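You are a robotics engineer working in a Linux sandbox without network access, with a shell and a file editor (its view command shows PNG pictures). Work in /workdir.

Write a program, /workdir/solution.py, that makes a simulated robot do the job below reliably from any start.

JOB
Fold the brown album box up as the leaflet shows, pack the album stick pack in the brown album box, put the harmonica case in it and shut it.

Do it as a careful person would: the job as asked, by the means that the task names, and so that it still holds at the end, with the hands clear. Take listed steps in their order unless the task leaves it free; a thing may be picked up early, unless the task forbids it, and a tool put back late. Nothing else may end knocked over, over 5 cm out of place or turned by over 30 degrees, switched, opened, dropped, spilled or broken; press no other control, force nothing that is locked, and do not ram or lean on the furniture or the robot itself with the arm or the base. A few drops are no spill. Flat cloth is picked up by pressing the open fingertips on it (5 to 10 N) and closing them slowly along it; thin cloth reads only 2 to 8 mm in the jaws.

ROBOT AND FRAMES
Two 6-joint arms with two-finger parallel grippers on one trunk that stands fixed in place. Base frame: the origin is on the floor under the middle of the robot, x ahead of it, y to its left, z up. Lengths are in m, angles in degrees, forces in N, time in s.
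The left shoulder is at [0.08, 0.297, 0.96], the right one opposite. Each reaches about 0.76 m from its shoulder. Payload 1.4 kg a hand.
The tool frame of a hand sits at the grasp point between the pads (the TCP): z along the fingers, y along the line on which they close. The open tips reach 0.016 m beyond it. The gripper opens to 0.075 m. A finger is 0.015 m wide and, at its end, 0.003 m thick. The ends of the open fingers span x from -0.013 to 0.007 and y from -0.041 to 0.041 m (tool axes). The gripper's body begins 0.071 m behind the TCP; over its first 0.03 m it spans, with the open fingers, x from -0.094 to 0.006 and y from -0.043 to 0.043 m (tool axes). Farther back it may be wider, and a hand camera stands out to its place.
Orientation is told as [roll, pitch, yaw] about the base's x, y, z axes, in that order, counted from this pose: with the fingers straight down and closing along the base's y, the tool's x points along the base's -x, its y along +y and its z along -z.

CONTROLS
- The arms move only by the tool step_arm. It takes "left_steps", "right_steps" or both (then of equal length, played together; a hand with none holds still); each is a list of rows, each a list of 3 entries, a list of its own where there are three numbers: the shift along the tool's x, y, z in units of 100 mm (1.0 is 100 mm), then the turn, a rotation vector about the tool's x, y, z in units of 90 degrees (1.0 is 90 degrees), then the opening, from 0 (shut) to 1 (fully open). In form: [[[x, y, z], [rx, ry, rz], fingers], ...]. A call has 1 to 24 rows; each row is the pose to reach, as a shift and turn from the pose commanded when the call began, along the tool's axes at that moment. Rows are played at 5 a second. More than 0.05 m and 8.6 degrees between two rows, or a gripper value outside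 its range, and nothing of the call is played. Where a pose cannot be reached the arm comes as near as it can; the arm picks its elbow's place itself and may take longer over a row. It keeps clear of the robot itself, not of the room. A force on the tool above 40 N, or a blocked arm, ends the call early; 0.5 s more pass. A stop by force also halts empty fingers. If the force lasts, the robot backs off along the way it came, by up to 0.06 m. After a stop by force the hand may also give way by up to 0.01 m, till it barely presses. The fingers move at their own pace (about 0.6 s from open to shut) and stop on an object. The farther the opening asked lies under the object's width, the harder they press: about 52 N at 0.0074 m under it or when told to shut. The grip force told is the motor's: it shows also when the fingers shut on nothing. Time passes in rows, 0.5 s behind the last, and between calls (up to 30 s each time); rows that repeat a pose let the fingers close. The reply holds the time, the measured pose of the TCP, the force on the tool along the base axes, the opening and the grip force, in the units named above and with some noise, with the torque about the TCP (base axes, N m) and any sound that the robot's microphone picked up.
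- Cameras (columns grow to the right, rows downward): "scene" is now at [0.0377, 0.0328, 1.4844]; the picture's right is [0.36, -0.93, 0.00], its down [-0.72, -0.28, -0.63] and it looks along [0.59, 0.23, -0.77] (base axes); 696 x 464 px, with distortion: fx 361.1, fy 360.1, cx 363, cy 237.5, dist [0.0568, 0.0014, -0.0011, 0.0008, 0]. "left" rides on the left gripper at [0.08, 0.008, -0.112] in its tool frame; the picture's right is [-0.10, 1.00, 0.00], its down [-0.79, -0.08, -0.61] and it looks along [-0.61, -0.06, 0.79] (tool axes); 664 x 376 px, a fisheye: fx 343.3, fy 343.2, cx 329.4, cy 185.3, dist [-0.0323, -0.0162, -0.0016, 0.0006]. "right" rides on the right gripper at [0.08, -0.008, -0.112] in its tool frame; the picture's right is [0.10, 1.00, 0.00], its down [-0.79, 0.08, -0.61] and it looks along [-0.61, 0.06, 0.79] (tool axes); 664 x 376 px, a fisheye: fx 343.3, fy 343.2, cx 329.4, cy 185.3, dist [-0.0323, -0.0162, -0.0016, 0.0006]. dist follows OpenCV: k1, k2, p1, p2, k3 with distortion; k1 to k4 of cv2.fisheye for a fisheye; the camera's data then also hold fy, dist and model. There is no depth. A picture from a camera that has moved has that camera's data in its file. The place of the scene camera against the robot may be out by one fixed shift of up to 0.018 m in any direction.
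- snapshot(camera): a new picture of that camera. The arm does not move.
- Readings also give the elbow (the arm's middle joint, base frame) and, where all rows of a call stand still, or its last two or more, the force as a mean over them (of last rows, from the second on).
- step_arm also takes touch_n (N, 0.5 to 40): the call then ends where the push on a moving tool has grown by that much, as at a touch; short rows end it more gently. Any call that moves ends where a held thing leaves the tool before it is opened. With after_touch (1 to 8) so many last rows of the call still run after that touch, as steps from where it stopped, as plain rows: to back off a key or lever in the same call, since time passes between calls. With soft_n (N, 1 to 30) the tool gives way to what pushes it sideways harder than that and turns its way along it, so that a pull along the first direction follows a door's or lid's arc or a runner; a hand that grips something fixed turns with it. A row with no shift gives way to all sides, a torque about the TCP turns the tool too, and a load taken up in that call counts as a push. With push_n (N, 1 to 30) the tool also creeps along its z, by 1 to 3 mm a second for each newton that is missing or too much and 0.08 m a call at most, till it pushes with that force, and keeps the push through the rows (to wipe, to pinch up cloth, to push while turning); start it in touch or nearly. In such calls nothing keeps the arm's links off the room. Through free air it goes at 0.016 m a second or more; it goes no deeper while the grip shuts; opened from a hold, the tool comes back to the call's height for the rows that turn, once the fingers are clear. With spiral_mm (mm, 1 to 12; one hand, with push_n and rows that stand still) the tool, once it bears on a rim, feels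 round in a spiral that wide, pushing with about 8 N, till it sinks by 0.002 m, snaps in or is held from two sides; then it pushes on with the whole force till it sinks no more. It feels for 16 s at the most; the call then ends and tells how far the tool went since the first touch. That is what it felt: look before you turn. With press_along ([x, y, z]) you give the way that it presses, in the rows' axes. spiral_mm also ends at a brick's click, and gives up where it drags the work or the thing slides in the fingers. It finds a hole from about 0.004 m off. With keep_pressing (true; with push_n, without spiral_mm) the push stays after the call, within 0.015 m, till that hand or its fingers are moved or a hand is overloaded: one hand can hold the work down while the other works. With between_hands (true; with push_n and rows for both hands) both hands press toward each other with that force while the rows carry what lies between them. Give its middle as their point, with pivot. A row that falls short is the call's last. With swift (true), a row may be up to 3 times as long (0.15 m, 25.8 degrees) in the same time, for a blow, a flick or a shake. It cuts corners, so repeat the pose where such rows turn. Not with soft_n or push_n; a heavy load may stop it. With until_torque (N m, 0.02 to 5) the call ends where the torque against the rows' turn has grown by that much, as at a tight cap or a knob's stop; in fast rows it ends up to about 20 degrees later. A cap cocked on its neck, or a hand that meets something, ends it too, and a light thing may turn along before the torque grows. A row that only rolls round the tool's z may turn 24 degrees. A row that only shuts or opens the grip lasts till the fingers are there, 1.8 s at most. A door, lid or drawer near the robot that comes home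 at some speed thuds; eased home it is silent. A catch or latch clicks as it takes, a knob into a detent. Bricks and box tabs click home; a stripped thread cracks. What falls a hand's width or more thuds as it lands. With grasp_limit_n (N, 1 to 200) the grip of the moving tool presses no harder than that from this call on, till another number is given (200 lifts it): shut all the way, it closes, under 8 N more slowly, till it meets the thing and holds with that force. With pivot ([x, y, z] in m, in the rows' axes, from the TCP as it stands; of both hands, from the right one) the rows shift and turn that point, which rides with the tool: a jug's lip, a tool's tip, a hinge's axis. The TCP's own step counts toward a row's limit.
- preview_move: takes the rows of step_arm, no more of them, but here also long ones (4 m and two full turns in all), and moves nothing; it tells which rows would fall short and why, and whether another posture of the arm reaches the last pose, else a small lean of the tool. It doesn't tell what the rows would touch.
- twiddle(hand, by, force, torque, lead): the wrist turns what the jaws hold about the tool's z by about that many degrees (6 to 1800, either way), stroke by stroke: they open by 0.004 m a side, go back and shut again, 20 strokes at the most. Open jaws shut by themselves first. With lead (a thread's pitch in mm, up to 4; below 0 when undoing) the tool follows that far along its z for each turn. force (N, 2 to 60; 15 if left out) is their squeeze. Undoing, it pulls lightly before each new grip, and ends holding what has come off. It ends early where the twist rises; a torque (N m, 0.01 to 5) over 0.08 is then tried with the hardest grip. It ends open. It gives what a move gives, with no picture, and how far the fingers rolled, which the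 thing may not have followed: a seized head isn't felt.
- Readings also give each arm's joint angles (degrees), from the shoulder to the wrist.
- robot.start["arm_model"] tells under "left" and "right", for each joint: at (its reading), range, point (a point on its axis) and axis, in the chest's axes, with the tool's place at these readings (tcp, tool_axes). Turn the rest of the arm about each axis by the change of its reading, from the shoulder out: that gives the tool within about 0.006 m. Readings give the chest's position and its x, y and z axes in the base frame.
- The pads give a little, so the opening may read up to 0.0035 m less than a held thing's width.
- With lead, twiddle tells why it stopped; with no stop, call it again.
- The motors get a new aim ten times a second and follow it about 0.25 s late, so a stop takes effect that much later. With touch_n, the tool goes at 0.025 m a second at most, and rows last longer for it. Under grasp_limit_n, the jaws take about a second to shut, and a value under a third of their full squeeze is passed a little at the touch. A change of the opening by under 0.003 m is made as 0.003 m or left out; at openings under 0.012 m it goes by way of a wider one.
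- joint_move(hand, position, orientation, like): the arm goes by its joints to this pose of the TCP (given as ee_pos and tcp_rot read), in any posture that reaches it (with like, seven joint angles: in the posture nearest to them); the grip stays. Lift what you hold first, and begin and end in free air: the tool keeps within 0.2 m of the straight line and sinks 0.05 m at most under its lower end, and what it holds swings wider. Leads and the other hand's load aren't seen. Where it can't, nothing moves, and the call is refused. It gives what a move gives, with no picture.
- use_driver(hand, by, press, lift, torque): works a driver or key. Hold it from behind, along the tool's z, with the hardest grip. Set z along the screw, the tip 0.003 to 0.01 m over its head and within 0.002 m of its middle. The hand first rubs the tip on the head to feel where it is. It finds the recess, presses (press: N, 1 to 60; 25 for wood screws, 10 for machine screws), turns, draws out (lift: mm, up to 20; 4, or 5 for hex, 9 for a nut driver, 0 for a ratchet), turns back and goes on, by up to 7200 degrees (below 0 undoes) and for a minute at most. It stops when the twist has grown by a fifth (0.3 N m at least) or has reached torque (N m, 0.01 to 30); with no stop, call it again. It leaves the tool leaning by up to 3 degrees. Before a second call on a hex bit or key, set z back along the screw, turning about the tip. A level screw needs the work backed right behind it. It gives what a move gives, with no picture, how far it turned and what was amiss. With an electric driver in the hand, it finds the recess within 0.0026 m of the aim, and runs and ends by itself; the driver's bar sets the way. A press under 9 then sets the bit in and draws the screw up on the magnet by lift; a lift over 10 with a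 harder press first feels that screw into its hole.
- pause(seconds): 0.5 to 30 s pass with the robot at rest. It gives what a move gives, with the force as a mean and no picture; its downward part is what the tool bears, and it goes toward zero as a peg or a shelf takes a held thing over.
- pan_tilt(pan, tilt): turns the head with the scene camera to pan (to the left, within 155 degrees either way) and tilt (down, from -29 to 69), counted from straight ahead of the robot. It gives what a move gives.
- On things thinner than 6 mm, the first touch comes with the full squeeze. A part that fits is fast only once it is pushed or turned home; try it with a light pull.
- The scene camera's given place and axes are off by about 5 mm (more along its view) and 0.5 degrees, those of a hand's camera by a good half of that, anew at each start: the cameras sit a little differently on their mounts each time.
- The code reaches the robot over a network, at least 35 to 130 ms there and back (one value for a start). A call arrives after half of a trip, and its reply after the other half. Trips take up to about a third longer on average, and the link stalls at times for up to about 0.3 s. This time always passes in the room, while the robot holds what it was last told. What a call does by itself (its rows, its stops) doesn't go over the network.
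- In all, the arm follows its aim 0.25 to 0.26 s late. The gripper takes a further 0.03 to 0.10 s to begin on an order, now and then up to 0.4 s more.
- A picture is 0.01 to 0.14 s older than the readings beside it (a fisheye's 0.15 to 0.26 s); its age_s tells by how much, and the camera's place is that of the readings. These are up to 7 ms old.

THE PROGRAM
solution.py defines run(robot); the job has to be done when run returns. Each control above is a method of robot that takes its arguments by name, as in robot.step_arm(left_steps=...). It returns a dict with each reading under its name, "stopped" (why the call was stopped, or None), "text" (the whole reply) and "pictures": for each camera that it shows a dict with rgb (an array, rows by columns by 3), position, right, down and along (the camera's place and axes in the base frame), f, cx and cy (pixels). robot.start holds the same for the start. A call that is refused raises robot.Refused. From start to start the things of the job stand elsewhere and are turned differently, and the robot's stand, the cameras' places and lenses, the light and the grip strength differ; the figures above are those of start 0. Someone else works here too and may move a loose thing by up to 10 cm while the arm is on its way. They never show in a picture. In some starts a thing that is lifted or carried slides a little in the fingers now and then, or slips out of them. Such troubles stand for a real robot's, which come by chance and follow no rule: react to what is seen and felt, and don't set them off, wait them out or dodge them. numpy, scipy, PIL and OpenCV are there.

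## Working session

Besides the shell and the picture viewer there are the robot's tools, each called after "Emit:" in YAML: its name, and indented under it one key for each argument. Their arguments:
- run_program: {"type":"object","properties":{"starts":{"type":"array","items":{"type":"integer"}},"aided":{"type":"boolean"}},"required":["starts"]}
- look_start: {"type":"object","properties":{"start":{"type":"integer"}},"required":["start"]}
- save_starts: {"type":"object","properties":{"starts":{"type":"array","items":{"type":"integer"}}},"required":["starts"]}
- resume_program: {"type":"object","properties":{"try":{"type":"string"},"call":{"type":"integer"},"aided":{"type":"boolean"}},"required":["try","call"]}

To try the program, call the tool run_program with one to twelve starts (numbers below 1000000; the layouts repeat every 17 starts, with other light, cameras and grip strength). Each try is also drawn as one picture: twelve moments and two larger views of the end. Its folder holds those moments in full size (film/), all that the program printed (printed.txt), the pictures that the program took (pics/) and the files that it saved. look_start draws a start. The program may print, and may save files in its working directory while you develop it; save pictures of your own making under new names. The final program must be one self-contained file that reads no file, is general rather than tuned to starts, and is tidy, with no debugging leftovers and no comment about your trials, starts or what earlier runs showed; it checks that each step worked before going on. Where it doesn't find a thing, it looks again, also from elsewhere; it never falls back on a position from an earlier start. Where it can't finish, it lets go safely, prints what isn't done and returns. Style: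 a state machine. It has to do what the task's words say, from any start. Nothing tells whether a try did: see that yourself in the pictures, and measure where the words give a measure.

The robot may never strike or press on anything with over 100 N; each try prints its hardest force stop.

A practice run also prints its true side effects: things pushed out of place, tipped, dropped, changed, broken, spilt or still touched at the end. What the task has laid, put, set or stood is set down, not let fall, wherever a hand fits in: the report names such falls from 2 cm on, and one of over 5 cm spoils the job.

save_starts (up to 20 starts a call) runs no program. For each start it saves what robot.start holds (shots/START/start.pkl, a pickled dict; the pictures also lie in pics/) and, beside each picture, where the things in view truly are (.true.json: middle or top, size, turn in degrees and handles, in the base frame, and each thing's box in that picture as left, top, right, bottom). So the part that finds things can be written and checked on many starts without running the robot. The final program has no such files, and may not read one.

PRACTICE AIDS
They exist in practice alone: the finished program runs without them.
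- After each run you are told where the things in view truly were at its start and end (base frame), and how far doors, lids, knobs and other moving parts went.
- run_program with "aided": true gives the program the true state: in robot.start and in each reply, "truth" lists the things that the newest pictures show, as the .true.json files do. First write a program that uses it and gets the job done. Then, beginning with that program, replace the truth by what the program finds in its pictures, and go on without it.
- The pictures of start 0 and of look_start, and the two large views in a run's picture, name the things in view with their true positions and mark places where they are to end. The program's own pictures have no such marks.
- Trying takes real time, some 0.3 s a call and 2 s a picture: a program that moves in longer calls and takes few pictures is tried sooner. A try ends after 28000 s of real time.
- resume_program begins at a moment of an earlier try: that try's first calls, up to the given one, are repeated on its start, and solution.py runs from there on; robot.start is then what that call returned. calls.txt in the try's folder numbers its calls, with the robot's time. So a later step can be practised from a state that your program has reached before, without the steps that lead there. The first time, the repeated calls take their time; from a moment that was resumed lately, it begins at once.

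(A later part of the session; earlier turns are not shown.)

```bash
cd /workdir/dev; python3 - <<'E'
from ed import *
cut('55_strokes.py','    def lock(self, arm):','class Packer:','''    def pinch(self, gap):
        return self.pose((1.5, 2), max(gap, 9) / 2, 0, max(gap, 9), press=3, inward=3 * (gap > 15),
                         squeeze=max(9 - gap, 0))

    def clamp(self, arm):
        """Pinches the two walls together at their foot."""
        arm.glide(self.pinch(19), dwell=2)
        arm.glide(self.pinch(0), dwell=5)
        self.origin = self.origin + self.out * (self.measure(arm)[0] + 3) / 1000

    def lock(self, arm, other, presser):
        """Eases the pinch while the other hand presses on the wall's top, till the tabs click into their slots."""
        other.glide(presser.pose(8))
        for press in (16, 22, 26, 30):
            other.glide(presser.pose(press=press), speed=0.02, dwell=2)
            for gap in (10, 13, 0):
                if arm.rig.clicks < 2:
                    arm.glide(self.pinch(gap), dwell=4)
            if arm.rig.clicks >= 2:
                break
        other.glide(presser.pose(press=1), presser.pose(60))
        arm.glide(self.pose((-3, 5), 0, 0, 28), dwell=2)
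        arm.glide(self.pose((-3, 75), 0, 0, 28))


class Presser:
    """Presses on one end of the front wall's top with the shut fingertips."""

    WAYS = ((-75, 75), (1, -1), range(5, 50, 10))

    def __init__(self, frames, x, flip, lean):
        self.at = on_card(frames, x, 5 - HALF_Y, WALL + 4)
        self.R = frames[0][0] @ rot(EY * np.sign(x) * lean) @ facing(90 * flip)
        self.cost = lean / 15

    @property
    def outline(self):
        return [self.pose(60), self.pose(press=22)]

    @property
    def duet(self):
        return [self.pose(press=22)]

    def pose(self, up=0, press=0):
        return Pose(self.at + EZ * up / 1000, self.R, 0, TIP - EX * 0.003, -EZ * press)


''')
edit('60_plan.py',('''        self.roles, self.chart = (first, second), None
        gaps = [self.gaps(*([[balls(pose) for pose in stroke.duet] for stroke in role.strokes.values()]
''','''        self.roles, self.chart = (first, second), None
        count = len(next(iter(first.strokes.values())).duet)        # the first may join in for the last poses only
        gaps = [self.gaps(*([[balls(pose) for pose in stroke.duet[-count:]] for stroke in role.strokes.values()]
'''),
('''class Planner:
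''','''class Relay(Role):
    """Two duets in a row, through which the second hand keeps to its way."""

    def __init__(self, first, then, throughout):
        self.duets, self.chart = (Duet(first, throughout), Duet(then, throughout)), None

    def ratings(self, site, boxes):
        first, then = (duet.ratings(site, boxes) for duet in self.duets)
        sequels = {}
        for (_, kept), rating in then.items():
            sequels[kept] = np.maximum(sequels.get(kept, rating), rating)
        return {cast: np.minimum(rating, sequels[cast[1]]) + (rating + sequels[cast[1]]).clip(0) / 80
                for cast, rating in first.items() if cast[1] in sequels}

    def sequel(self, site, box, kept):
        """The best way for the first hand's second role."""
        rated = self.duets[1].ratings(site, [box])
        return max((cast for cast in rated if cast[1] == kept), key=lambda cast: rated[cast].min())[0][1]


class Planner:
'''))
edit('70_job.py',('''        "click": ("press the front wall's tabs home", 5),
''',''),('''"roll the front wall over the ears", 4''','''"roll the front wall over the ears and lock it", 4'''),
('''Duet(Role(["left"], Pitcher, *Pitcher.WAYS), Role(["right"], Roller, *Roller.WAYS))
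        self.steps["click"] = Role(ROOT, Clicker, *Clicker.WAYS)
''','''Relay(Role(["left"], Pitcher, *Pitcher.WAYS), Role(["left"], Presser, *Presser.WAYS),
                                    Role(["right"], Roller, *Roller.WAYS))
'''))
cut('70_job.py','''        hold.take(holder)
        roller.raise_wall''','    # -- packing','''        hold.take(holder)
        planned = roller.origin
        roller.raise_wall(arm, holder, hold)
        roller.roll(arm)
        roller.clamp(arm)
        hold.origin = holder.here().at - (hold.pose(0).at - hold.origin)
        hold.leave(holder)
        self.belief.reset(self.belief.part["box"], self.belief.box + (roller.origin - planned) * (1000, 1000, 0), (5, 5, 3))
        for crease, angle in (("front", 90), ("top", 86), ("inner", 94), ("side L", 89), ("side R", 90),
                              *((ear, 90) for ear in EARS[:2])):
            self.belief.reset(self.belief.slot(crease), angle, 2)
        presser = Presser(self.belief.frames(), *self.steps["front"].sequel(self.site, self.belief.box, ("right", way)))
        self.travel(holder, presser.pose(45))
        roller.lock(arm, holder, presser)
        self.touched(front=(40, 90, 92), back=(0, 8, 20))
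        self.park(holder)
        self.get_ready(arm, Roller, way)
        if self.rig.clicks < 2 or self.angle("front") < 82:
            raise Trouble("the front wall's tabs are not home")
        return "ears"

''')
edit('mock.py',('''    leave=G['Clicker'].press
    def l(s,arm): leave(s,arm); arm.rig.clicks=2
    G['Clicker'].press=l
''','''    leave=G['Roller'].lock
    def l(s,arm,*a): leave(s,arm,*a); arm.rig.clicks=2
    G['Roller'].lock=l
'''))
E
./mk.sh o.py; time bash mockall.sh; grep -h "ROOM.*'l'.*'r'" /tmp/mock/*/log.txt | grep side | cut -c1-120; grep -h MOCK /tmp/mock/*/log.txt | head
```

```text
0 1078 1 14: s16 f1 25 25 15 10 8 25 8 24 24 16 19 25 19 16 12 
1 1085 3 15: s14 f2 20 25 10 13 9 25 11 23 25 13 17 25 17 13 14 
2 1152 7 13: s22 f0 25 21 25 6 6 10 14 25 23 23 23 22 23 13 20 
3 1170 8 14: s20 f1 25 20 15 9 19 11 8 25 24 19 20 20 20 19 15 
4 1142 8 13: s18 f1 25 22 16 7 18 15 15 24 23 22 13 20 13 20 15 
5 1170 11 14: s20 f1 25 25 25 10 23 9 12 24 24 18 19 20 19 20 15 
6 1116 10 16: s16 f0 13 21 25 12 25 24 9 23 21 18 18 23 18 18 21 
7 1111 10 16: s18 f0 20 20 25 12 25 24 9 23 21 17 17 23 17 14 20 
8 1101 1 13: s16 f0 25 13 22 4 17 9 16 25 23 16 18 23 18 20 16 
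9 1109 1 14: s18 f2 20 18 16 9 19 24 15 23 25 13 20 25 20 17 13 
10 1066 14 15: s16 f0 20 22 25 17 25 18 12 24 22 13 16 23 16 14 18 
11 1093 1 14: s18 f1 25 20 16 9 17 24 14 24 25 13 19 25 19 9 20 
12 1112 0 12: s18 f0 25 19 19 8 25 9 11 24 23 15 17 25 17 20 18 
13 1047 0 12: s16 f0 25 10 13 20 11 25 8 23 22 15 19 25 19 10 17 
14 1135 0 13: s16 f1 23 19 17 9 11 10 9 24 21 19 23 23 23 16 21 
15 1160 7 15: s18 f1 25 17 23 8 10 8 10 25 24 20 20 20 20 13 18 
16 1103 12 16: s16 f0 20 11 25 14 25 25 9 23 18 20 16 22 16 18 20 
ROOM [('l', 'side R', 48, -1, 0), ('r', 35, -1, 25)] '8') [380.  180.   22.8]
ROOM [('l', 'side R', 28, -1, 0), ('r', 35, -1, 25)] '11') [380.  240.   22.3]
ROOM [('l', 'side R', 48, -1, 0), ('r', 35, -1, 25)] '12') [380.  220.   19.4]
ROOM [('l', 'side R', 48, -1, 0), ('r', 35, -1, 25)] '14') [360.  180.   24.7]
ROOM [('l', 'side R', 48, -1, 15), ('r', 35, -1, 15)] '9') [320.  180.   23.2]
ROOM [('l', 'side R', 48, -1, 0), ('r', 35, -1, 25)] '8') [380.  180.   19.3]
ROOM [('l', 'side L', 48, -1, 15), ('r', -35, -1, 15)] '9') [400.  60.  25.]
ROOM [('l', 'side L', 28, -1, 20), ('r', -35, -1, 5)] '10') [380.   20.   20.2]
ROOM [('l', 'side R', 28, 1, 0), ('r', 35, -1, 25)] '9') [400.  220.    0.7]
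ROOM [('l', 'side R', 48, -1, 0), ('r', 35, -1, 25)] '14') [340. 120.  36.]
ROOM [('l', 'side L', 28, -1, 20), ('r', -35, -1, 5)] '8') [360.   20.   15.6]
ROOM [('l', 'side R', 48, -1, 0), ('r', 35, -1, 25)] '15') [340.  140.   35.3]
ROOM [('l', 'side L', 48, -1, 20), ('r', -35, -1, 10)] '12') [400.  -20.   15.7]
ROOM [('l', 'side R', 28, 1, 0), ('r', 35, -1, 25)] '9') [400.  200.   -1.4]
ROOM [('l', 'side R', 28, 1, 0), ('r', 35, -1, 25)] '9') [400.  200.   -1.3]
ROOM [('l', 'side R', 48, -1, 0), ('r', 35, -1, 25)] '9') [360. 140.  28.]
ROOM [('l', 'side R', 48, -1, 0), ('r', 35, -1, 25)] '15') [360.  200.   23.9]
MOCK: out of reach 197 left -9.96482515130009 [-15.  80.  14.  98.  99. -96.]
MOCK: out of reach 195 left -10.797956427074638 [ -8.  80.  14.  99.  97. -89.]
MOCK: out of reach 201 left -5.735094949155197 [ -8.  72.  28.  94.  97. -35.]
MOCK: out of reach 202 left -2.5160202529315683 [ -8.  75.  24.  91.  98. -35.]
MOCK: out of reach 196 left -12.852701905807535 [-21.  79.  14. 101.  93. -99.]
MOCK: out of reach 197 left -8.840858874617837 [ -21.   84.   14.   97.   93. -100.]
MOCK: out of reach 198 left -8.566975899564298 [ -21.   85.   14.   97.   92. -100.]
MOCK: out of reach 199 left -7.376640941521671 [-21.  85.  14.  95.  92. -14.]
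MOCK: out of reach 201 left -7.575861792310235 [-20.  85.  14.  96.  93.  45.]
MOCK: out of reach 202 left -13.886129178292848 [-20.  78.  14. 102.  93. -15.]
real	2m9.627s
user	3m57.710s
sys	0m1.497s
```

```bash
cd /workdir/dev; sed -n '/== front/,/== ears/p' /tmp/mock/10/log.txt | tail -32 | cut -c1-120
```

```text
261 roll R B(-35,1) A(4,-3) th-5 w40
262 roll R B(-26,-12) A(7,-12) th-0 w33
263 roll R B(-27,-23) A(3,-22) th2 w30
264 roll R B(-27,-27) A(0,-27) th1 w27
265 clamp R B(-36,-3) A(-17,-5) th-4 w19
266 clamp R B(5,-7) A(5,-7) th1 w0
267 leave L (77,45,-11) w28
268 leave L (83,42,53) w28
269 travel L w0
270 lock L (74,-70,55) w0
271 lock L (65,-70,5) w0
272 lock R B(-2,-7) A(8,-7) th1 w10
273 lock R B(-5,-15) A(8,-15) th1 w13
274 lock R B(3,-7) A(3,-7) th1 w0
275 lock L (61,-69,-10) w0
276 lock R B(-3,-9) A(7,-9) th1 w10
277 lock R B(-6,-15) A(7,-15) th1 w13
278 lock R B(3,-7) A(3,-7) th1 w0
279 lock L (58,-69,-21) w0
280 lock R B(-3,-9) A(7,-9) th1 w10
281 lock R B(-6,-15) A(7,-15) th1 w13
282 lock R B(3,-7) A(3,-7) th1 w0
283 lock L (54,-67,-32) w0
284 lock R B(-3,-9) A(7,-9) th1 w10
285 lock R B(-6,-15) A(7,-15) th1 w13
286 lock R B(3,-7) A(3,-7) th1 w0
287 lock L (78,-73,119) w0
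288 lock R B(-16,11) A(12,11) th-0 w28
289 lock R B(-17,82) A(11,82) th-1 w28
290 travel L w75
291 travel R w75
== ears 5 call 292 t=572 
```

```bash
cd /workdir/dev; grep -B1 -A1 MOCK /tmp/mock/10/log.txt | cut -c1-110 | head -24; for n in 0 3 6 15; do grep -A1 MOCK /tmp/mock/$n/log.txt | grep -v MOCK | cut -d' ' -f2-3 | tr '\n' ','; echo; done
```

```text
194 travel L w75
MOCK: out of reach 196 left -12.852701905807535 [-21.  79.  14. 101.  93. -99.]
196 swing L (90,-122,24) w40
MOCK: out of reach 197 left -8.840858874617837 [ -21.   84.   14.   97.   93. -100.]
197 swing L (90,-122,24) w0
MOCK: out of reach 198 left -8.566975899564298 [ -21.   85.   14.   97.   92. -100.]
198 swing L (53,-82,27) w0
MOCK: out of reach 199 left -7.376640941521671 [-21.  85.  14.  95.  92. -14.]
199 swing L (71,-38,21) w0
MOCK: out of reach 201 left -7.575861792310235 [-20.  85.  14.  96.  93.  45.]
201 swing L (53,-80,28) w0
MOCK: out of reach 202 left -13.886129178292848 [-20.  78.  14. 102.  93. -15.]
202 swing L (45,-76,87) w30
MOCK: out of reach 203 left -6.560688422462775 [-20.  79.  17.  95.  93. -14.]
203 travel L w75
--
216 travel L w75
MOCK: out of reach 218 left -13.009692387040118 [ -3.  79.  14. 101.  88.  97.]
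218 swing L (94,124,24) w40
MOCK: out of reach 219 left -8.976602509077622 [-3. 84. 14. 97. 88. 97.]
219 swing L (94,124,24) w0
MOCK: out of reach 220 left -8.676361182085188 [-3. 85. 14. 97. 89. 97.]
220 swing L (57,85,28) w0
MOCK: out of reach 221 left -7.498325658906211 [-3. 85. 14. 95. 89. 14.]
swing L,
swing R,swing R,swing R,swing R,swing R,swing R,travel R,--,tuck R,
swing L,swing L,swing L,swing L,swing L,swing L,travel L,--,swing L,--,swing L,travel L,
swing R,swing R,swing R,swing R,swing R,swing R,travel R,
```

```bash
cd /workdir/dev; python3 - <<'E'
from ed import *
edit('mock.py',("if k.startswith('wing') and v[1]==85: s.belief.reset(s.belief.slot(k),90,1)","if k[:4] in ('wing','side') and v[1]==75: s.belief.reset(s.belief.slot(k),90 if k[0]=='w' else 86,1)"))
E
cat > x1.py <<'E'
OPT['fine'] = ()
E
./mk.sh o.py st.py x1.py
```

```text
(no output)
```

Emit:
resume_program:
  try: "055_start0"
  call: 277
  aided: true

```text
start 0: the program ran to its end; ended at 627 s after 0 calls; force stops 0; side effects: none; picture: runs/062_start0/film.png
truly, at the start (base frame, m): brown album box middle [0.436, 0.229, 0.741], turned 41.0 degrees; album stick pack middle [0.543, -0.026, 0.749], turned 178.0 degrees; brown album box inside top [0.435, 0.23, 0.743], turned 41.0 degrees; harmonica case middle [0.638, 0.041, 0.751], turned -84.0 degrees; brown album box left back ear middle [0.275, 0.23, 0.741], turned to 0.0 degrees (shut 90.0, open 0.0); brown album box back wall middle [0.366, 0.309, 0.741], turned to -0.0 degrees (shut 90.0, open 0.0); brown album box left lid wing middle [0.214, 0.316, 0.741], turned to 0.0 degrees (shut 90.0, open 0.0); brown album box left side middle [0.344, 0.15, 0.741], turned to 0.0 degrees (shut 90.0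, open 0.0); brown album box lid middle [0.3, 0.386, 0.741], turned to 0.0 degrees (shut 90.0, open 0.0); brown album box right back ear middle [0.458, 0.388, 0.741], turned to 0.0 degrees (shut 90.0, open 0.0); brown album box lid flap middle [0.237, 0.459, 0.741], turned to 0.0 degrees (shut 90.0, open 0.0); brown album box left front ear middle [0.415, 0.069, 0.741], turned to -0.0 degrees (shut 90.0, open 0.0); brown album box right lid wing middle [0.382, 0.461, 0.741], turned to 0.0 degrees (shut 90.0, open 0.0); brown album box front wall middle [0.505, 0.149, 0.741], turned to -0.0 degrees (shut 90.0, open 0.0); brown album box right side middle [0.527, 0.308, 0.741], turned to 0.0 degrees (shut 90.0, open 0.0); brown album box wall top middle [0.524, 0.128, 0.741], turned to -0.0 degrees (shut 90.0, open 0.0)
truly, at the end (base frame, m): brown album box middle [0.395, 0.16, 0.742], turned 23.0 degrees; album stick pack middle [0.543, -0.026, 0.749], turned 178.0 degrees; brown album box inside top [0.395, 0.162, 0.743], turned 23.0 degrees; harmonica case middle [0.638, 0.041, 0.751], turned -84.0 degrees; brown album box left back ear middle [0.3, 0.204, 0.767], turned to 90.6 degrees (shut 90.0, open 0.0); brown album box left side middle [0.306, 0.122, 0.766], turned to 87.4 degrees (shut 90.0, open 0.0); brown album box back wall middle [0.354, 0.258, 0.742], turned to -0.0 degrees (shut 90.0, open 0.0); brown album box right back ear middle [0.433, 0.262, 0.771], turned to 88.0 degrees (shut 90.0, open 0.0); brown album box left lid wing middle [0.211, 0.31, 0.742], turned to 0.2 degrees (shut 90.0, open 0.0); brown album box lid middle [0.314, 0.351, 0.741], turned to 0.0 degrees (shut 90.0, open 0.0); brown album box left front ear middle [0.363, 0.06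, 0.767], turned to 87.9 degrees (shut 90.0, open 0.0); brown album box right side middle [0.489, 0.2, 0.766], turned to 77.5 degrees (shut 90.0, open 0.0); brown album box front wall middle [0.437, 0.062, 0.742], turned to 0.3 degrees (shut 90.0, open 0.0); brown album box right front ear middle [0.494, 0.116, 0.772], turned to 87.6 degrees (shut 90.0, open 0.0); brown album box right lid wing middle [0.415, 0.397, 0.742], turned to 0.2 degrees (shut 90.0, open 0.0); brown album box lid flap middle [0.276, 0.439, 0.742], turned to 0.0 degrees (shut 90.0, open 0.0)
truly, parts that move: brown album box left back ear turns from 90 (shut) to 0 (open) degrees: 0 at the start, 0 to 90.6 on the way, 90.6 at the end; brown album box back wall turns from 90 (shut) to 0 (open) degrees: -0 at the start, -0 to -0 on the way, -0 at the end; brown album box left lid wing turns from 90 (shut) to 0 (open) degrees: 0 at the start, 0 to 0.2 on the way, 0.2 at the end; brown album box left side turns from 90 (shut) to 0 (open) degrees: 0 at the start, 0 to 87.4 on the way, 87.4 at the end; brown album box lid turns from 90 (shut) to 0 (open) degrees: 0 at the start, 0 to 0 on the way, 0 at the end; brown album box right back ear turns from 90 (shut) to 0 (open) degrees: 0 at the start, 0 to 88 on the way, 88 at the end; brown album box lid flap turns from 90 (shut) to 0 (open) degrees: 0 at the start, 0 to 0 on the way, 0 at the end; brown album box left front ear turns from 90 (shut) to 0 (open) degrees: -0 at the start, -0 to 87.9 on the way, 87.9 at the end
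exception
```

```bash
cd /workdir/dev; tail -3 ../runs/062_start0/log.txt; echo "class Clicker: pass" >> x1.py; ./mk.sh o.py st.py x1.py
```

```text
                                                                                                                              ~~~~~~~~~^^^
KeyError: 'Clicker'
```

Emit:
resume_program:
  try: "055_start0"
  call: 277
  aided: true

```text
start 0: the program ran to its end; ended at 1109 s after 268 calls; force stops 1, the hardest at 40 N; side effects: none; picture: runs/063_start0/film.png
truly, at the start (base frame, m): brown album box middle [0.436, 0.229, 0.741], turned 41.0 degrees; album stick pack middle [0.543, -0.026, 0.749], turned 178.0 degrees; brown album box inside top [0.435, 0.23, 0.743], turned 41.0 degrees; harmonica case middle [0.638, 0.041, 0.751], turned -84.0 degrees; brown album box left back ear middle [0.275, 0.23, 0.741], turned to 0.0 degrees (shut 90.0, open 0.0); brown album box back wall middle [0.366, 0.309, 0.741], turned to -0.0 degrees (shut 90.0, open 0.0); brown album box left lid wing middle [0.214, 0.316, 0.741], turned to 0.0 degrees (shut 90.0, open 0.0); brown album box left side middle [0.344, 0.15, 0.741], turned to 0.0 degrees (shut 90.0, open 0.0); brown album box lid middle [0.3, 0.386, 0.741], turned to 0.0 degrees (shut 90.0, open 0.0); brown album box right back ear middle [0.458, 0.388, 0.741], turned to 0.0 degrees (shut 90.0, open 0.0); brown album box lid flap middle [0.237, 0.459, 0.741], turned to 0.0 degrees (shut 90.0, open 0.0); brown album box left front ear middle [0.415, 0.069, 0.741], turned to -0.0 degrees (shut 90.0, open 0.0); brown album box right lid wing middle [0.382, 0.461, 0.741], turned to 0.0 degrees (shut 90.0, open 0.0); brown album box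 front wall middle [0.505, 0.149, 0.741], turned to -0.0 degrees (shut 90.0, open 0.0); brown album box right side middle [0.527, 0.308, 0.741], turned to 0.0 degrees (shut 90.0, open 0.0); brown album box wall top middle [0.524, 0.128, 0.741], turned to -0.0 degrees (shut 90.0, open 0.0)
truly, at the end (base frame, m): brown album box middle [0.483, 0.043, 0.741], turned 30.0 degrees; album stick pack middle [0.45, 0.029, 0.752], turned 120.0 degrees; brown album box inside top [0.482, 0.044, 0.743], turned 30.0 degrees; harmonica case middle [0.519, 0.065, 0.754], turned -60.0 degrees; album box leaflet middle [0.581, 0.472, 0.873], turned -48.0 degrees; shirt basket middle [0.103, 0.841, 0.785], turned -135.0 degrees
truly, parts that move: brown album box left back ear turns from 90 (shut) to 0 (open) degrees: 0 at the start, 0 to 90.6 on the way, 89.5 at the end; brown album box back wall turns from 90 (shut) to 0 (open) degrees: -0 at the start, -0 to 90.5 on the way, 66.3 at the end; brown album box left lid wing turns from 90 (shut) to 0 (open) degrees: 0 at the start, 0 to 159.6 on the way, 94.1 at the end; brown album box left side turns from 90 (shut) to 0 (open) degrees: 0 at the start, 0 to 90.4 on the way, 89.6 at the end; brown album box lid turns from 90 (shut) to 0 (open) degrees: 0 at the start, -6.2 to 84.8 on the way, 45.5 at the end; brown album box right back ear turns from 90 (shut) to 0 (open) degrees: 0 at the start, 0 to 90.1 on the way, 88.7 at the end; brown album box lid flap turns from 90 (shut) to 0 (open) degrees: 0 at the start, 0 to 130.1 on the way, 57.8 at the end; brown album box left front ear turns from 90 (shut) to 0 (open) degrees: -0 at the start, -0 to 95.3 on the way, 89.6 at the end
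Stopped, as the lid is not shut. Not done: shut the lid.
```

```bash
cd /workdir/dev; FROM='^303 ' W=150 N=150 ./last
```

```text
#### 063_start0
303 roll R B(-9,82) A(-9,82) th-15 w0 g36 front=90 feL=90 feR=90
304 roll R B(-19,77) A(-19,77) th-15 w0 g36 feL=92 inner=12 top=22
305 roll R B(-31,72) A(-22,69) th-15 w10 feL=95 feR=94 top=41
306 roll R B(-41,71) A(25,52) th-16 w68 top=50
307 roll R B(-41,71) A(17,35) th-32 w68 inner=10
308 roll R B(-39,67) A(2,42) th-31 w47 feR=92 top=54
309 roll R B(-44,52) A(0,35) th-21 w47 top=77
310 roll R B(-46,42) A(0,32) th-13 w47 sL=90 top=91
311 roll R B(-45,35) A(-5,29) th-8 w40 inner=17 top=95
312 roll R B(-37,30) A(-5,28) th-4 w32 g3 feL=93 inner=30
313 roll R B(-33,13) A(-3,13) th0 w30 front=88 feL=90 feR=90 inner=59 STOP left-tool
314 roll R B(-34,8) A(-4,8) th-0 w30
315 roll R B(-32,4) A(-5,4) th-0 w27 g4 inner=63
316 clamp R B(-27,5) A(-6,4) th-2 w20 g7 inner=83 top=83 box(380,170,16)
317 clamp R B(-14,5) A(-5,4) th-1 w9 g45 inner=109 top=71
318 leave L (118,66,67) w28
319 leave L (120,62,125) w28
321 lock L (85,-70,85) w0 g38
322 lock L (84,-66,48) w0 g38
323 lock R B(-7,1) A(4,1) th1 w10 g2 inner=98 top=82 !heard: click, click
324 lock L (84,-71,143) w0 g38
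325 lock R B(-12,2) A(15,3) th1 w28 box(379,172,17)
326 lock R B(-13,70) A(14,70) th1 w28
329 LOOK r ok 0.90 dbox[-15.2   1.   -0.1] back=7/8 front=90/90 top=86/82 inner=94/98
== ears 0 call 329 t=722 back=8 beL=91 beR=88 front=90 feL=90 feR=90 inner=98 sL=89 sR=90 top=82
== pack 0 call 329 t=722 back=8 beL=91 beR=88 front=90 feL=90 feR=90 inner=98 sL=89 sR=90 top=82
ROOM [('l', 'album stick pack', 180, 25)] '23') [364.2 173.2  16.6]
332 LOOK l ok 0.92 dbox[-12.9   0.8  -0.3]
334 ITEM album l [538.2 -29.6] -2 true [543. -26. 749.] 178
335 take L (111,-238,10) w71
336 take L (109,-239,5) w53
337 take L (110,-239,6) w49 g22
338 carry L (108,-239,55) w49 g21
339 carry L (44,-129,86) w49 g22
340 carry L (-34,4,84) w49 g22
341 carry L (-30,4,34) w49 g21
342 carry L (-35,11,18) w49 g22
343 release L (-24,16,33) w64
344 release L (-25,17,95) w64
346 ITEM album l [460.7  91.8] 197 true [339. 181. 752.] 106
== pack 1 call 346 t=756 
== fetch 0 call 346 t=756 back=8 beL=91 beR=88 front=90 feL=90 feR=90 inner=98 sL=89 sR=90 top=82
348 ITEM album l no true [339. 181. 752.] 106
350 ITEM album s [329.9 182.9] -74 true [339. 181. 752.] 106
== pack 2 call 350 t=763 
ROOM [('l', 'album stick pack', 180, 0)] '25') [366.5 173.   16.4]
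352 LOOK l ok 0.97 dbox[-13.1   2.3  -0.6]
354 ITEM album l [326.3 180.8] -75 true [339. 181. 752.] 106
355 take L (-33,19,16) w71
356 take L (-34,19,16) w53
357 take L (-34,19,16) w48 g21
358 carry L (-35,18,81) w48 g22
359 carry L (-36,12,79) w48 g22
360 carry L (-37,3,80) w48 g21
361 carry L (-35,0,29) w48 g21
362 carry L (-36,2,15) w48 g22
363 release L (-33,7,24) w64
364 release L (-32,4,91) w64
366 ITEM album l [330.5 164.7] -75 true [344. 166. 752.] 106
== pack 3 call 366 t=788 
== fetch 1 call 366 t=788 
369 ITEM harmo r [623.4  38. ] 96 true [638.  41. 751.] -84
371 draw R (209,-202,34) w0 g40
372 draw R (206,-203,21) w0 g41
373 draw R (51,-200,23) w0 g40
374 draw R (50,-202,69) w0 g40
376 ITEM harmo r [477.1   0.1] 101 true [489.   0. 751.] -80
== pack 4 call 376 t=814 
ROOM [('l', 'harmonica case', 180, 10)] '24') [366.3 174.5  16.1]
379 LOOK l ok 0.81 dbox[-12.4   0.1  -0.3]
381 ITEM harmo l [477.    1.9] -80 true [489.   0. 751.] -80
382 take L (61,-193,12) w56
383 take L (60,-193,10) w39
384 take L (60,-193,10) w36 g25
385 carry L (58,-189,24) w36 g26
386 carry L (51,-103,78) w36 g26
387 carry L (42,1,79) w36 g26
388 carry L (42,1,26) w36 g26
389 carry L (40,4,13) w36 g26
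390 release L (41,7,21) w50
391 release L (43,5,89) w50
393 ITEM harmo l [406.2 180.5] -76 true [418. 183. 754.] -75
== pack 5 call 393 t=845 
== wings 0 call 393 t=845 back=8 beL=91 beR=88 front=90 feL=90 feR=90 inner=98 sL=89 sR=90 top=82
PLACE [367.2 172.3  16.4] -> [400.  140.   29.3] 5 17 cpu 0
395 LOOK l ok 0.90 dbox[-11.9   1.2  -0.2] top=78/82
396 take L (-95,29,34) w32
397 take L (-94,30,34) w2 g52 box(383,173,16)
398 slide_box L (-78,-31,34) w2 g52 box(415,141,29)
399 leave L (-77,-33,36) w28
400 leave L (-78,-34,91) w28
402 LOOK l ok 0.76 dbox[-12.8  -0.1  -0.3]
ROOM [('l', 'wing R', -15, 1, 0)] '16') [401.8 140.9  28.8]
404 LOOK l ok 0.85 dbox[-13.7  -0.4  -0.3]
405 scoop L B(-1,20) A(53,-1) th-21 w58
406 scoop L B(-3,6) A(51,-15) th-21 w58
407 scoop L B(-4,1) A(42,-16) th-21 w49 back=7
408 scoop L B(23,-1) A(35,-6) th-21 w13 g4 lid=-4 wR=5 box(412,140,29)
409 scoop L B(16,7) A(21,5) th-22 w5 g52 back=4 wR=20 box(403,136,30,t2)
410 scoop L B(3,23) A(8,23) th-7 w5 g52 wR=32 box(396,132,30,t5)
411 scoop L B(-15,31) A(-11,33) th19 w5 g52 lid=-6 wR=59 box(388,130,29,t4)
412 scoop L B(-15,72) A(41,73) th1 w56 back=9 lid=-1 wR=30 box(391,138,29)
414 LOOK l ok 0.56 dbox[-18.1  -1.   -3.6] wR=84/30
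== wings 1 call 414 t=878 
ROOM [('l', 'wing R', -15, 1, 0)] '16') [377.5 137.6  28.3]
416 LOOK l ok 0.79 dbox[-18.5  -0.3  -2.8]
417 scoop L B(-5,10) A(48,11) th1 w53
418 scoop L B(-5,3) A(48,4) th1 w53
419 scoop L B(-5,3) A(40,3) th1 w45
420 scoop L B(10,4) A(27,5) th0 w18 back=6 wR=39 box(389,135,30)
421 scoop L B(3,10) A(10,10) th-1 w7 g6 back=3 wR=64 box(385,133,29) STOP left-tool
422 scoop L B(3,8) A(10,8) th-0 w7 g7 lid=-3
423 scoop L B(-7,14) A(-5,13) th-1 w2 g52 wR=87 box(383,135,29)
424 scoop L B(-16,18) A(-14,19) th18 w2 g52 wR=105 box(384,135,29,t2)
425 scoop L B(-19,61) A(37,61) th-0 w56 back=7 lid=-1 wR=52 box(382,136,30)
427 LOOK l ok 0.87 dbox[-20.1   0.   -3.6] wR=54/52
== wings 2 call 427 t=898 
PLACE [368.5 136.6  29.9] -> [460.   80.   17.3] 7 17 cpu 0
429 LOOK l ok 0.76 dbox[-13.7  -0.9  -0.6] top=79/82
430 take L (-99,30,28) w32
431 take L (-98,30,28) w2 g52
432 slide_box L (-37,-44,29) w2 g52 box(474,79,18)
433 leave L (-36,-44,29) w28
434 leave L (-36,-44,85) w28
436 LOOK l ok 0.77 dbox[-13.    0.2  -0.4] top=77/82
ROOM [('l', 'wing L', 15, -1, 0)] '18') [461.   79.2  17.3]
438 LOOK l ok 0.76 dbox[-13.    0.1  -0.1] wR=55/52
439 scoop L B(5,10) A(48,-6) th-21 w46
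440 scoop L B(7,4) A(50,-12) th-20 w46
441 scoop L B(12,0) A(48,-12) th-19 w38 back=5
442 scoop L B(19,-4) A(42,-11) th-18 w24 STOP stopped in row 2 (left hand): the force on the tool passed its limit at 40 N (th
443 scoop L B(22,10) A(27,8) th-19 w5 g52 back=2 wL=22 box(478,77,16,t2)
444 scoop L B(4,25) A(9,24) th-7 w5 g52 lid=-3 wL=34 box(491,79,16,t4)
445 scoop L B(-16,28) A(-13,29) th19 w3 g52 wL=77 box(494,80,16)
446 scoop L B(-17,64) A(37,64) th0 w53 back=6 wL=37 box(489,83,17)
448 LOOK l ok 0.82 dbox[-15.3  -1.4  -0.2] wL=39/37
== wings 3 call 448 t=930 
ROOM [('l', 'wing L', 15, -1, 0)] '19') [473.7  81.6  16.8]
449 scoop L B(-6,5) A(43,4) th-0 w49
450 scoop L B(-6,-4) A(43,-4) th0 w49 back=3
451 scoop L B(-6,-2) A(35,-2) th0 w41
452 scoop L B(3,2) A(21,1) th-0 w18 g8 back=0 lid=-0 wL=54
453 scoop L B(-0,8) A(6,8) th-1 w6 g4 wL=79 STOP left-tool
454 scoop L B(-1,7) A(5,7) th-1 w6 g4 back=2 lid=-2 STOP left-tool
455 scoop L B(0,7) A(6,7) th-1 w6 g3
456 scoop L B(-1,15) A(1,16) th2 w2 g32 wL=89 box(486,82,16,t3)
457 scoop L B(-7,17) A(-5,18) th19 w2 g32 wL=105
458 scoop L B(-18,63) A(38,63) th0 w56 back=6 wL=54 box(486,87,16)
460 LOOK l ok 0.78 dbox[-13.5  -1.1  -0.1] wL=53/54
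== wings 4 call 460 t=948 
```

```bash
cd /workdir/dev; FROM='^== wings 4' W=150 N=150 ./last
```

```text
#### 063_start0
== wings 4 call 460 t=948 
ROOM [('l', 'flap', 0, 1, -10)] '22') [472.7  85.5  15.9]
462 LOOK l ok 0.81 dbox[-12.6   0.8  -0.1] front=95/90
463 scoop L B(-4,9) A(51,-9) th-18 w58
464 scoop L B(-5,2) A(50,-16) th-18 w58
465 scoop L B(-2,-1) A(46,-16) th-17 w50
466 scoop L B(19,-7) A(34,-12) th-19 w15 g13 back=1 flap=15 box(487,82,15)
467 scoop L B(14,10) A(19,8) th-19 w5 g21 flap=49
468 scoop L B(0,20) A(2,19) th-8 w2 g52 flap=79
469 scoop L B(-14,26) A(-12,27) th19 w2 g52 flap=104 lid=0
470 scoop L B(-16,65) A(40,65) th-0 w56 back=5 flap=52 box(487,84,16)
472 LOOK l ok 0.77 dbox[-12.   -0.9  -0.2] flap=52/52 front=94/90
== wings 5 call 472 t=970 
ROOM [('l', 'wing L', 15, -1, 0)] '18') [474.6  83.5  15.7]
474 LOOK l ok 0.85 dbox[-13.1  -0.9  -0.2]
475 iron L B(-39,9) A(35,7) th-2 w75
476 iron L B(-37,1) A(37,-1) th-2 w75 back=1
477 iron L B(-35,1) A(31,-1) th-2 w66
478 iron L B(-34,1) A(17,11) th10 w52 wL=78 box(485,83,16)
479 iron L B(-32,2) A(-2,21) th31 w36 wL=114
480 iron L B(-31,3) A(-12,15) th34 w23 wL=138
481 iron L B(-28,2) A(-18,9) th34 w12 g4 wL=160
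483 iron L B(-37,67) A(38,68) th0 w75 wL=94
485 LOOK l ok 0.87 dbox[-14.   -0.4  -0.4] wL=94/94 wR=55/52
== wings 6 call 485 t=999 
PLACE [471.6  83.2  16. ] -> [460.   60.   29.3] 4 16 cpu 0
487 LOOK l ok 0.79 dbox[-13.3   1.6  -0.2] front=97/90 top=79/82 feR=93/90
488 take L (-99,29,30) w32
489 take L (-98,29,29) w2 g52
490 slide_box L (-116,-15,30) w2 g52 box(477,59,30)
491 leave L (-118,-15,30) w28
492 leave L (-118,-13,86) w28
494 LOOK l ok 0.75 dbox[-13.5   0.4  -0.3] beR=85/88 top=78/82
ROOM [('l', 'wing R', -15, 1, -20)] '16') [463.6  59.6  29.2]
496 LOOK l ok 0.90 dbox[-14.1  -1.9  -0.2] beR=85/88
497 iron L B(-42,9) A(33,5) th-3 w74
498 iron L B(-42,2) A(32,-1) th-3 w74 lid=-2
499 iron L B(-42,0) A(32,-2) th-2 w74 lid=-0
500 iron L B(-41,1) A(14,11) th10 w56 wR=80
501 iron L B(-43,0) A(-5,21) th29 w43 wR=110
502 iron L B(-41,1) A(-18,15) th32 w27 wR=136
503 iron L B(-39,1) A(-28,8) th32 w14 wR=161
505 iron L B(-43,68) A(31,68) th-0 w74 wR=95
507 LOOK l ok 0.89 dbox[-14.   -1.5  -0.2] wR=95/95
== wings 7 call 507 t=1039 
== lid 0 call 507 t=1039 back=2 beL=91 beR=88 flap=51 front=90 feL=90 feR=90 inner=98 sL=90 sR=90 top=82 wL=94 wR=95
ROOM [('l', 1, 25), ('r', -1, 25)] '14') [462.2  56.5  29.8]
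510 LOOK r ok 0.84 dbox[-15.3  -0.3   0.6]
513 LOOK l ok 0.87 dbox[-13.5  -0.2   0.2]
515 lid R (4,-69,66) w0 g39
516 lid R (-0,-69,51) w0 g38
517 sweep L B(234,8) A(234,8) th-50 w0 g40
518 sweep L B(200,1) A(200,1) th-50 w0 g40 flap=58
519 sweep L B(98,152) A(98,152) th-41 w0 g40 back=37 flap=51 lid=29
520 sweep L B(-39,89) A(10,55) th-35 w60 back=90 beR=90 inner=96 lid=45
521 lid R (4,-147,106) w0 g39 lid=41 box(479,51,29)
522 lid L (-2,64,68) w60 lid=49
523 lid L (-2,63,64) w60 lid=54
524 lid L (-2,62,60) w60 lid=59
525 lid L (-2,62,59) w60
526 tuck R B(12,97) A(12,97) th-44 w0 g39 flap=66
527 tuck L (-3,62,59) w60 R B(5,90) A(5,90) th-44 w0 g38 flap=78
528 tuck L (-4,62,60) w59 R B(-10,87) A(-10,87) th-45 w0 g39 flap=100 lid=57
529 tuck L (-5,61,60) w60 R B(-28,85) A(-28,85) th-45 w0 g39 flap=123 box(479,48,29)
530 tuck L (-5,61,60) w60 R B(-28,88) A(-28,88) th-45 w0 g38 flap=125 lid=55
531 tuck L (-5,59,57) w60 R B(-27,78) A(-27,78) th-47 w0 g39 flap=128 lid=59
532 tuck L (-5,56,52) w60 R B(-25,64) A(-25,64) th-47 w0 g38 lid=65
533 tuck L (-6,54,49) w60 R B(-24,56) A(-24,56) th-47 w0 g39 flap=130 lid=69
534 tuck L (-4,57,53) w60 R B(9,60) A(9,60) th-45 w0 g39 flap=82
535 tuck R B(94,134) A(94,134) th-45 w0 g39 back=88 flap=60 lid=79
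536 lid L (-2,55,42) w60 g2 back=90 flap=46 lid=85
537 lid L (-5,69,114) w72 back=66 flap=58 lid=56 box(482,43,30)
538 travel L w75 lid=46
540 LOOK r FAIL 0.14 dbox[-19.7  14.8   0.2] back=90/66 wL=90/94 lid=89/46 flap=88/58 wR=90/95
  box mirrored
TROUBLE the lid is not shut
542 let_go L (19,545,279) w75
543 let_go L (19,545,279) w75
544 let_go R (-511,-352,281) w75
545 let_go R (-511,-352,281) w75
END t=1109 back=66 beL=90 beR=89 flap=58 front=90 feL=90 feR=90 inner=96 lid=46 sL=90 sR=89 top=83 wL=94 wR=95
```

View /workdir/runs/063_start0/film.png

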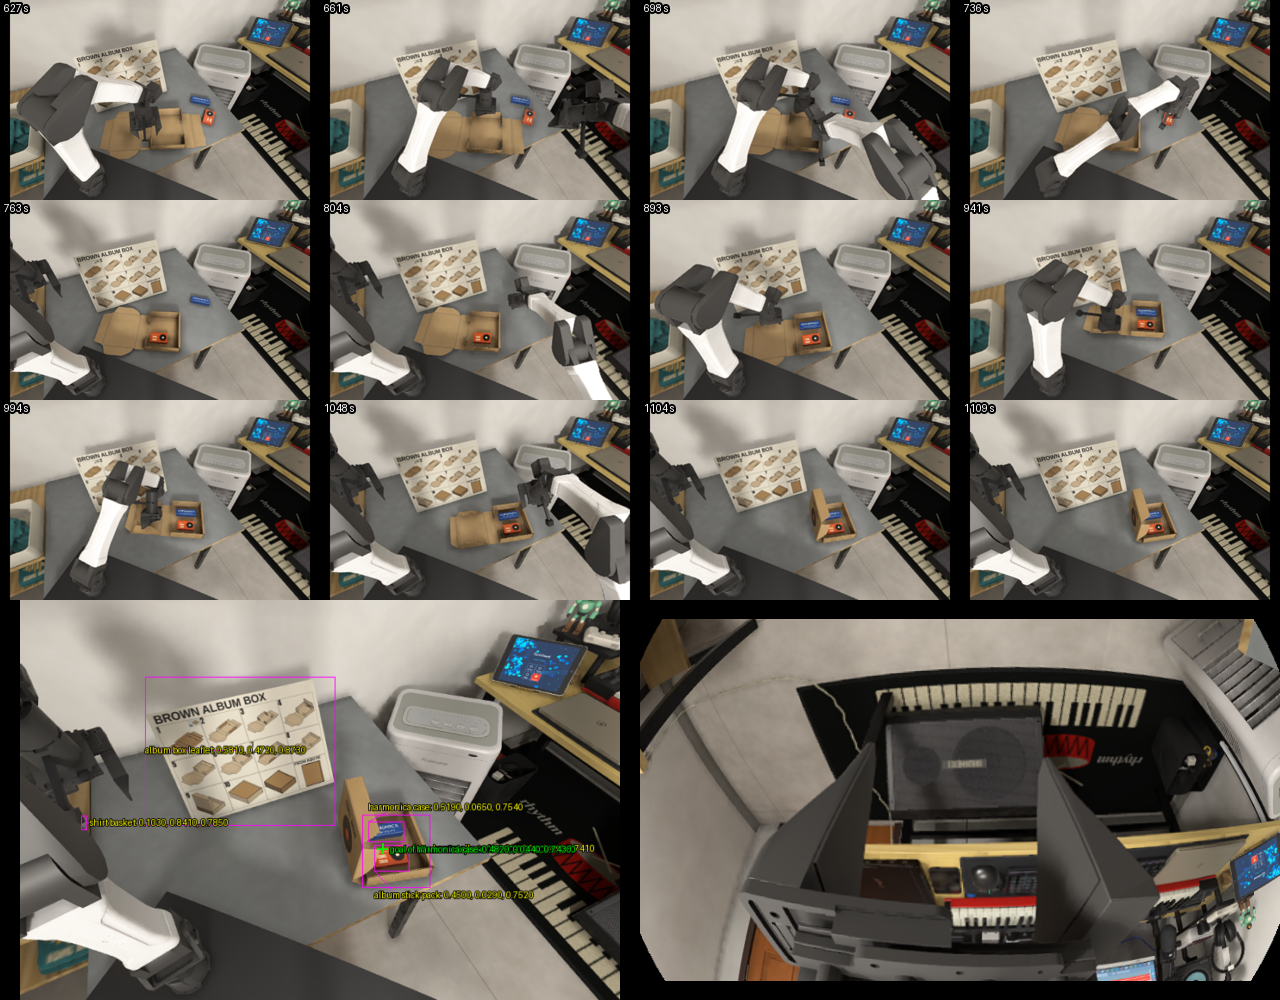

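```bash
cd /workdir/dev; cat src/35_find.py | sed -n '/^def locate/,/^class Item/p'; sed -n '/def fit_card/,/def fit_fingers/p' src/30_est.py; ls ../runs/063_start0/ | grep ck; grep -n "" ../runs/063_start0/calls.txt | sed -n '311,320p' | cut -c1-200
```

```text
def locate(belief, view, unsure=None, span=0.03, turn=4):
    """Brings the belief into line with a picture; `unsure` gives the range of each crease that may be anywhere in it."""
    box, x = belief.part["box"], overlay_card(belief, view, belief.x, span, turn)
    for crease, (low, high) in (unsure or {}).items():
        x = scan_crease(belief, view, x, crease, np.arange(low, high + 1, 2.5))
    if unsure:
        x = overlay_card(belief, view, x, 0.01, 0)
    kept = belief.x.copy(), belief.cov.copy()
    for crease in unsure or ():
        belief.reset(belief.slot(crease), x[belief.slot(crease)], 6)
    belief.loosen(box, np.maximum(abs(x - belief.x)[box] - (8, 8, 3), 0))
    x, cov, share = belief.fit_card(view, x, (10, 6, 3, 3) if view.name != "scene" else (5, 3, 3))
    belief.x, belief.cov = (x, cov) if share > 0.55 else kept
    return share > 0.55


def find_table_and_leaflet(view, camera, frames):
    """The table is the patch of the colour that surrounds the card; the leaflet's foot is a straight gap in it."""
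    chart, frame = Chart(WORKSPACE, 1.1, 0.005), Chart((0, 0), 0.68, 0.005)
    seen = chart.warp(camera, 1 - view.blind) > 0.99
    brown, light = (chart.warp(camera, image) for image in (view.brown, np.log(view.rgb.sum(2) + 1)))
    card = chart.fill(CARD.slabs(frames), 0.01) != 0
    around = (chart.fill(CARD.slabs(frames), 0.05) != 0) & ~card & seen
    alike = np.minimum((0.016 - abs(brown - np.percentile(brown[around], 35))) / 0.006,
                       (0.45 - abs(light - np.median(light[around]))) / 0.1)
    alike = np.where(card, 1, np.clip(alike, -1, 1) * seen)
    top = frame.fill([rectangle(*TABLE_SIZE)], 0.05)
    table, _ = chart.search(np.maximum(alike, -0.3), top, 90)
    foot = frame.fill([rectangle(0.12, 0.42) + (0.06, 0, 0)], 0.03)
    foot[:, frame.count + 6:] = np.maximum(foot[:, frame.count + 6:], 0) / 3
    leaflet, score = chart.search(-alike * chart.fill([table.world(rectangle(*TABLE_SIZE - 0.04))]), foot, 100)
    hidden = chart.fill([shadow(camera, leaflet.world(LEAFLET))])
    table, _ = chart.overlay(alike * (1 - hidden) + hidden * 0.3, top, leaflet.turn + np.arange(-2, 3.0))
    return (table, leaflet) if score > 0.6 else (None, None)


class Item:
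    def fit_card(self, view, x, reaches):
        """Fits the card's edges to a picture from this state on; gives a state, its covariance and the share that fits."""
        used, cov, share = self.unknowns(view), self.cov, 0.0

        def residual(x):
            return ((self.camera(view, x)[0].project(CARD.points(self.frames(x), which)) - targets) * normals).sum(1)

        for reach in reaches:
            frames, camera = self.frames(x), self.camera(view, x)[0]
            found, expected = [], 0
            for edges, seek, image, least in ((CARD.contours, step_along, view.brown, 0.05),
                                              (CARD.rims, ridge_along, view.flutes, 0.05)):
                which, pixels, normals = edges(frames, camera)
                shift, ok = seek(image, view.blind, pixels, normals, reach, least)
                found.append((which[ok], (pixels + normals * shift[:, None])[ok], normals[ok]))
                expected += (sample(view.blind, pixels) == 0).sum()
            which, targets, normals = (np.concatenate(a) for a in zip(*found))
            if len(which) < 20:
                return self.x, self.cov, 0.0
            x, cov = self.solve(residual, used, x, 0.25 * reach)
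            share = (abs(residual(x)) < 1.2).sum() / expected
        return x, cov, share
ck0277.bin
ck0329.bin
ck0346.bin
ck0350.bin
ck0366.bin
ck0376.bin
ck0393.bin
ck0414.bin
ck0427.bin
ck0448.bin
ck0460.bin
ck0472.bin
ck0485.bin
ck0507.bin
311:311 691.2 s step_arm
312:312 692.2 s step_arm
313:313 694.3 s step_arm
314:314 695.1 s step_arm
315:315 696.1 s step_arm
316:316 698.0 s step_arm
317:317 700.0 s step_arm
318:318 702.1 s step_arm
319:319 703.5 s step_arm
320:320 705.2 s step_arm
```

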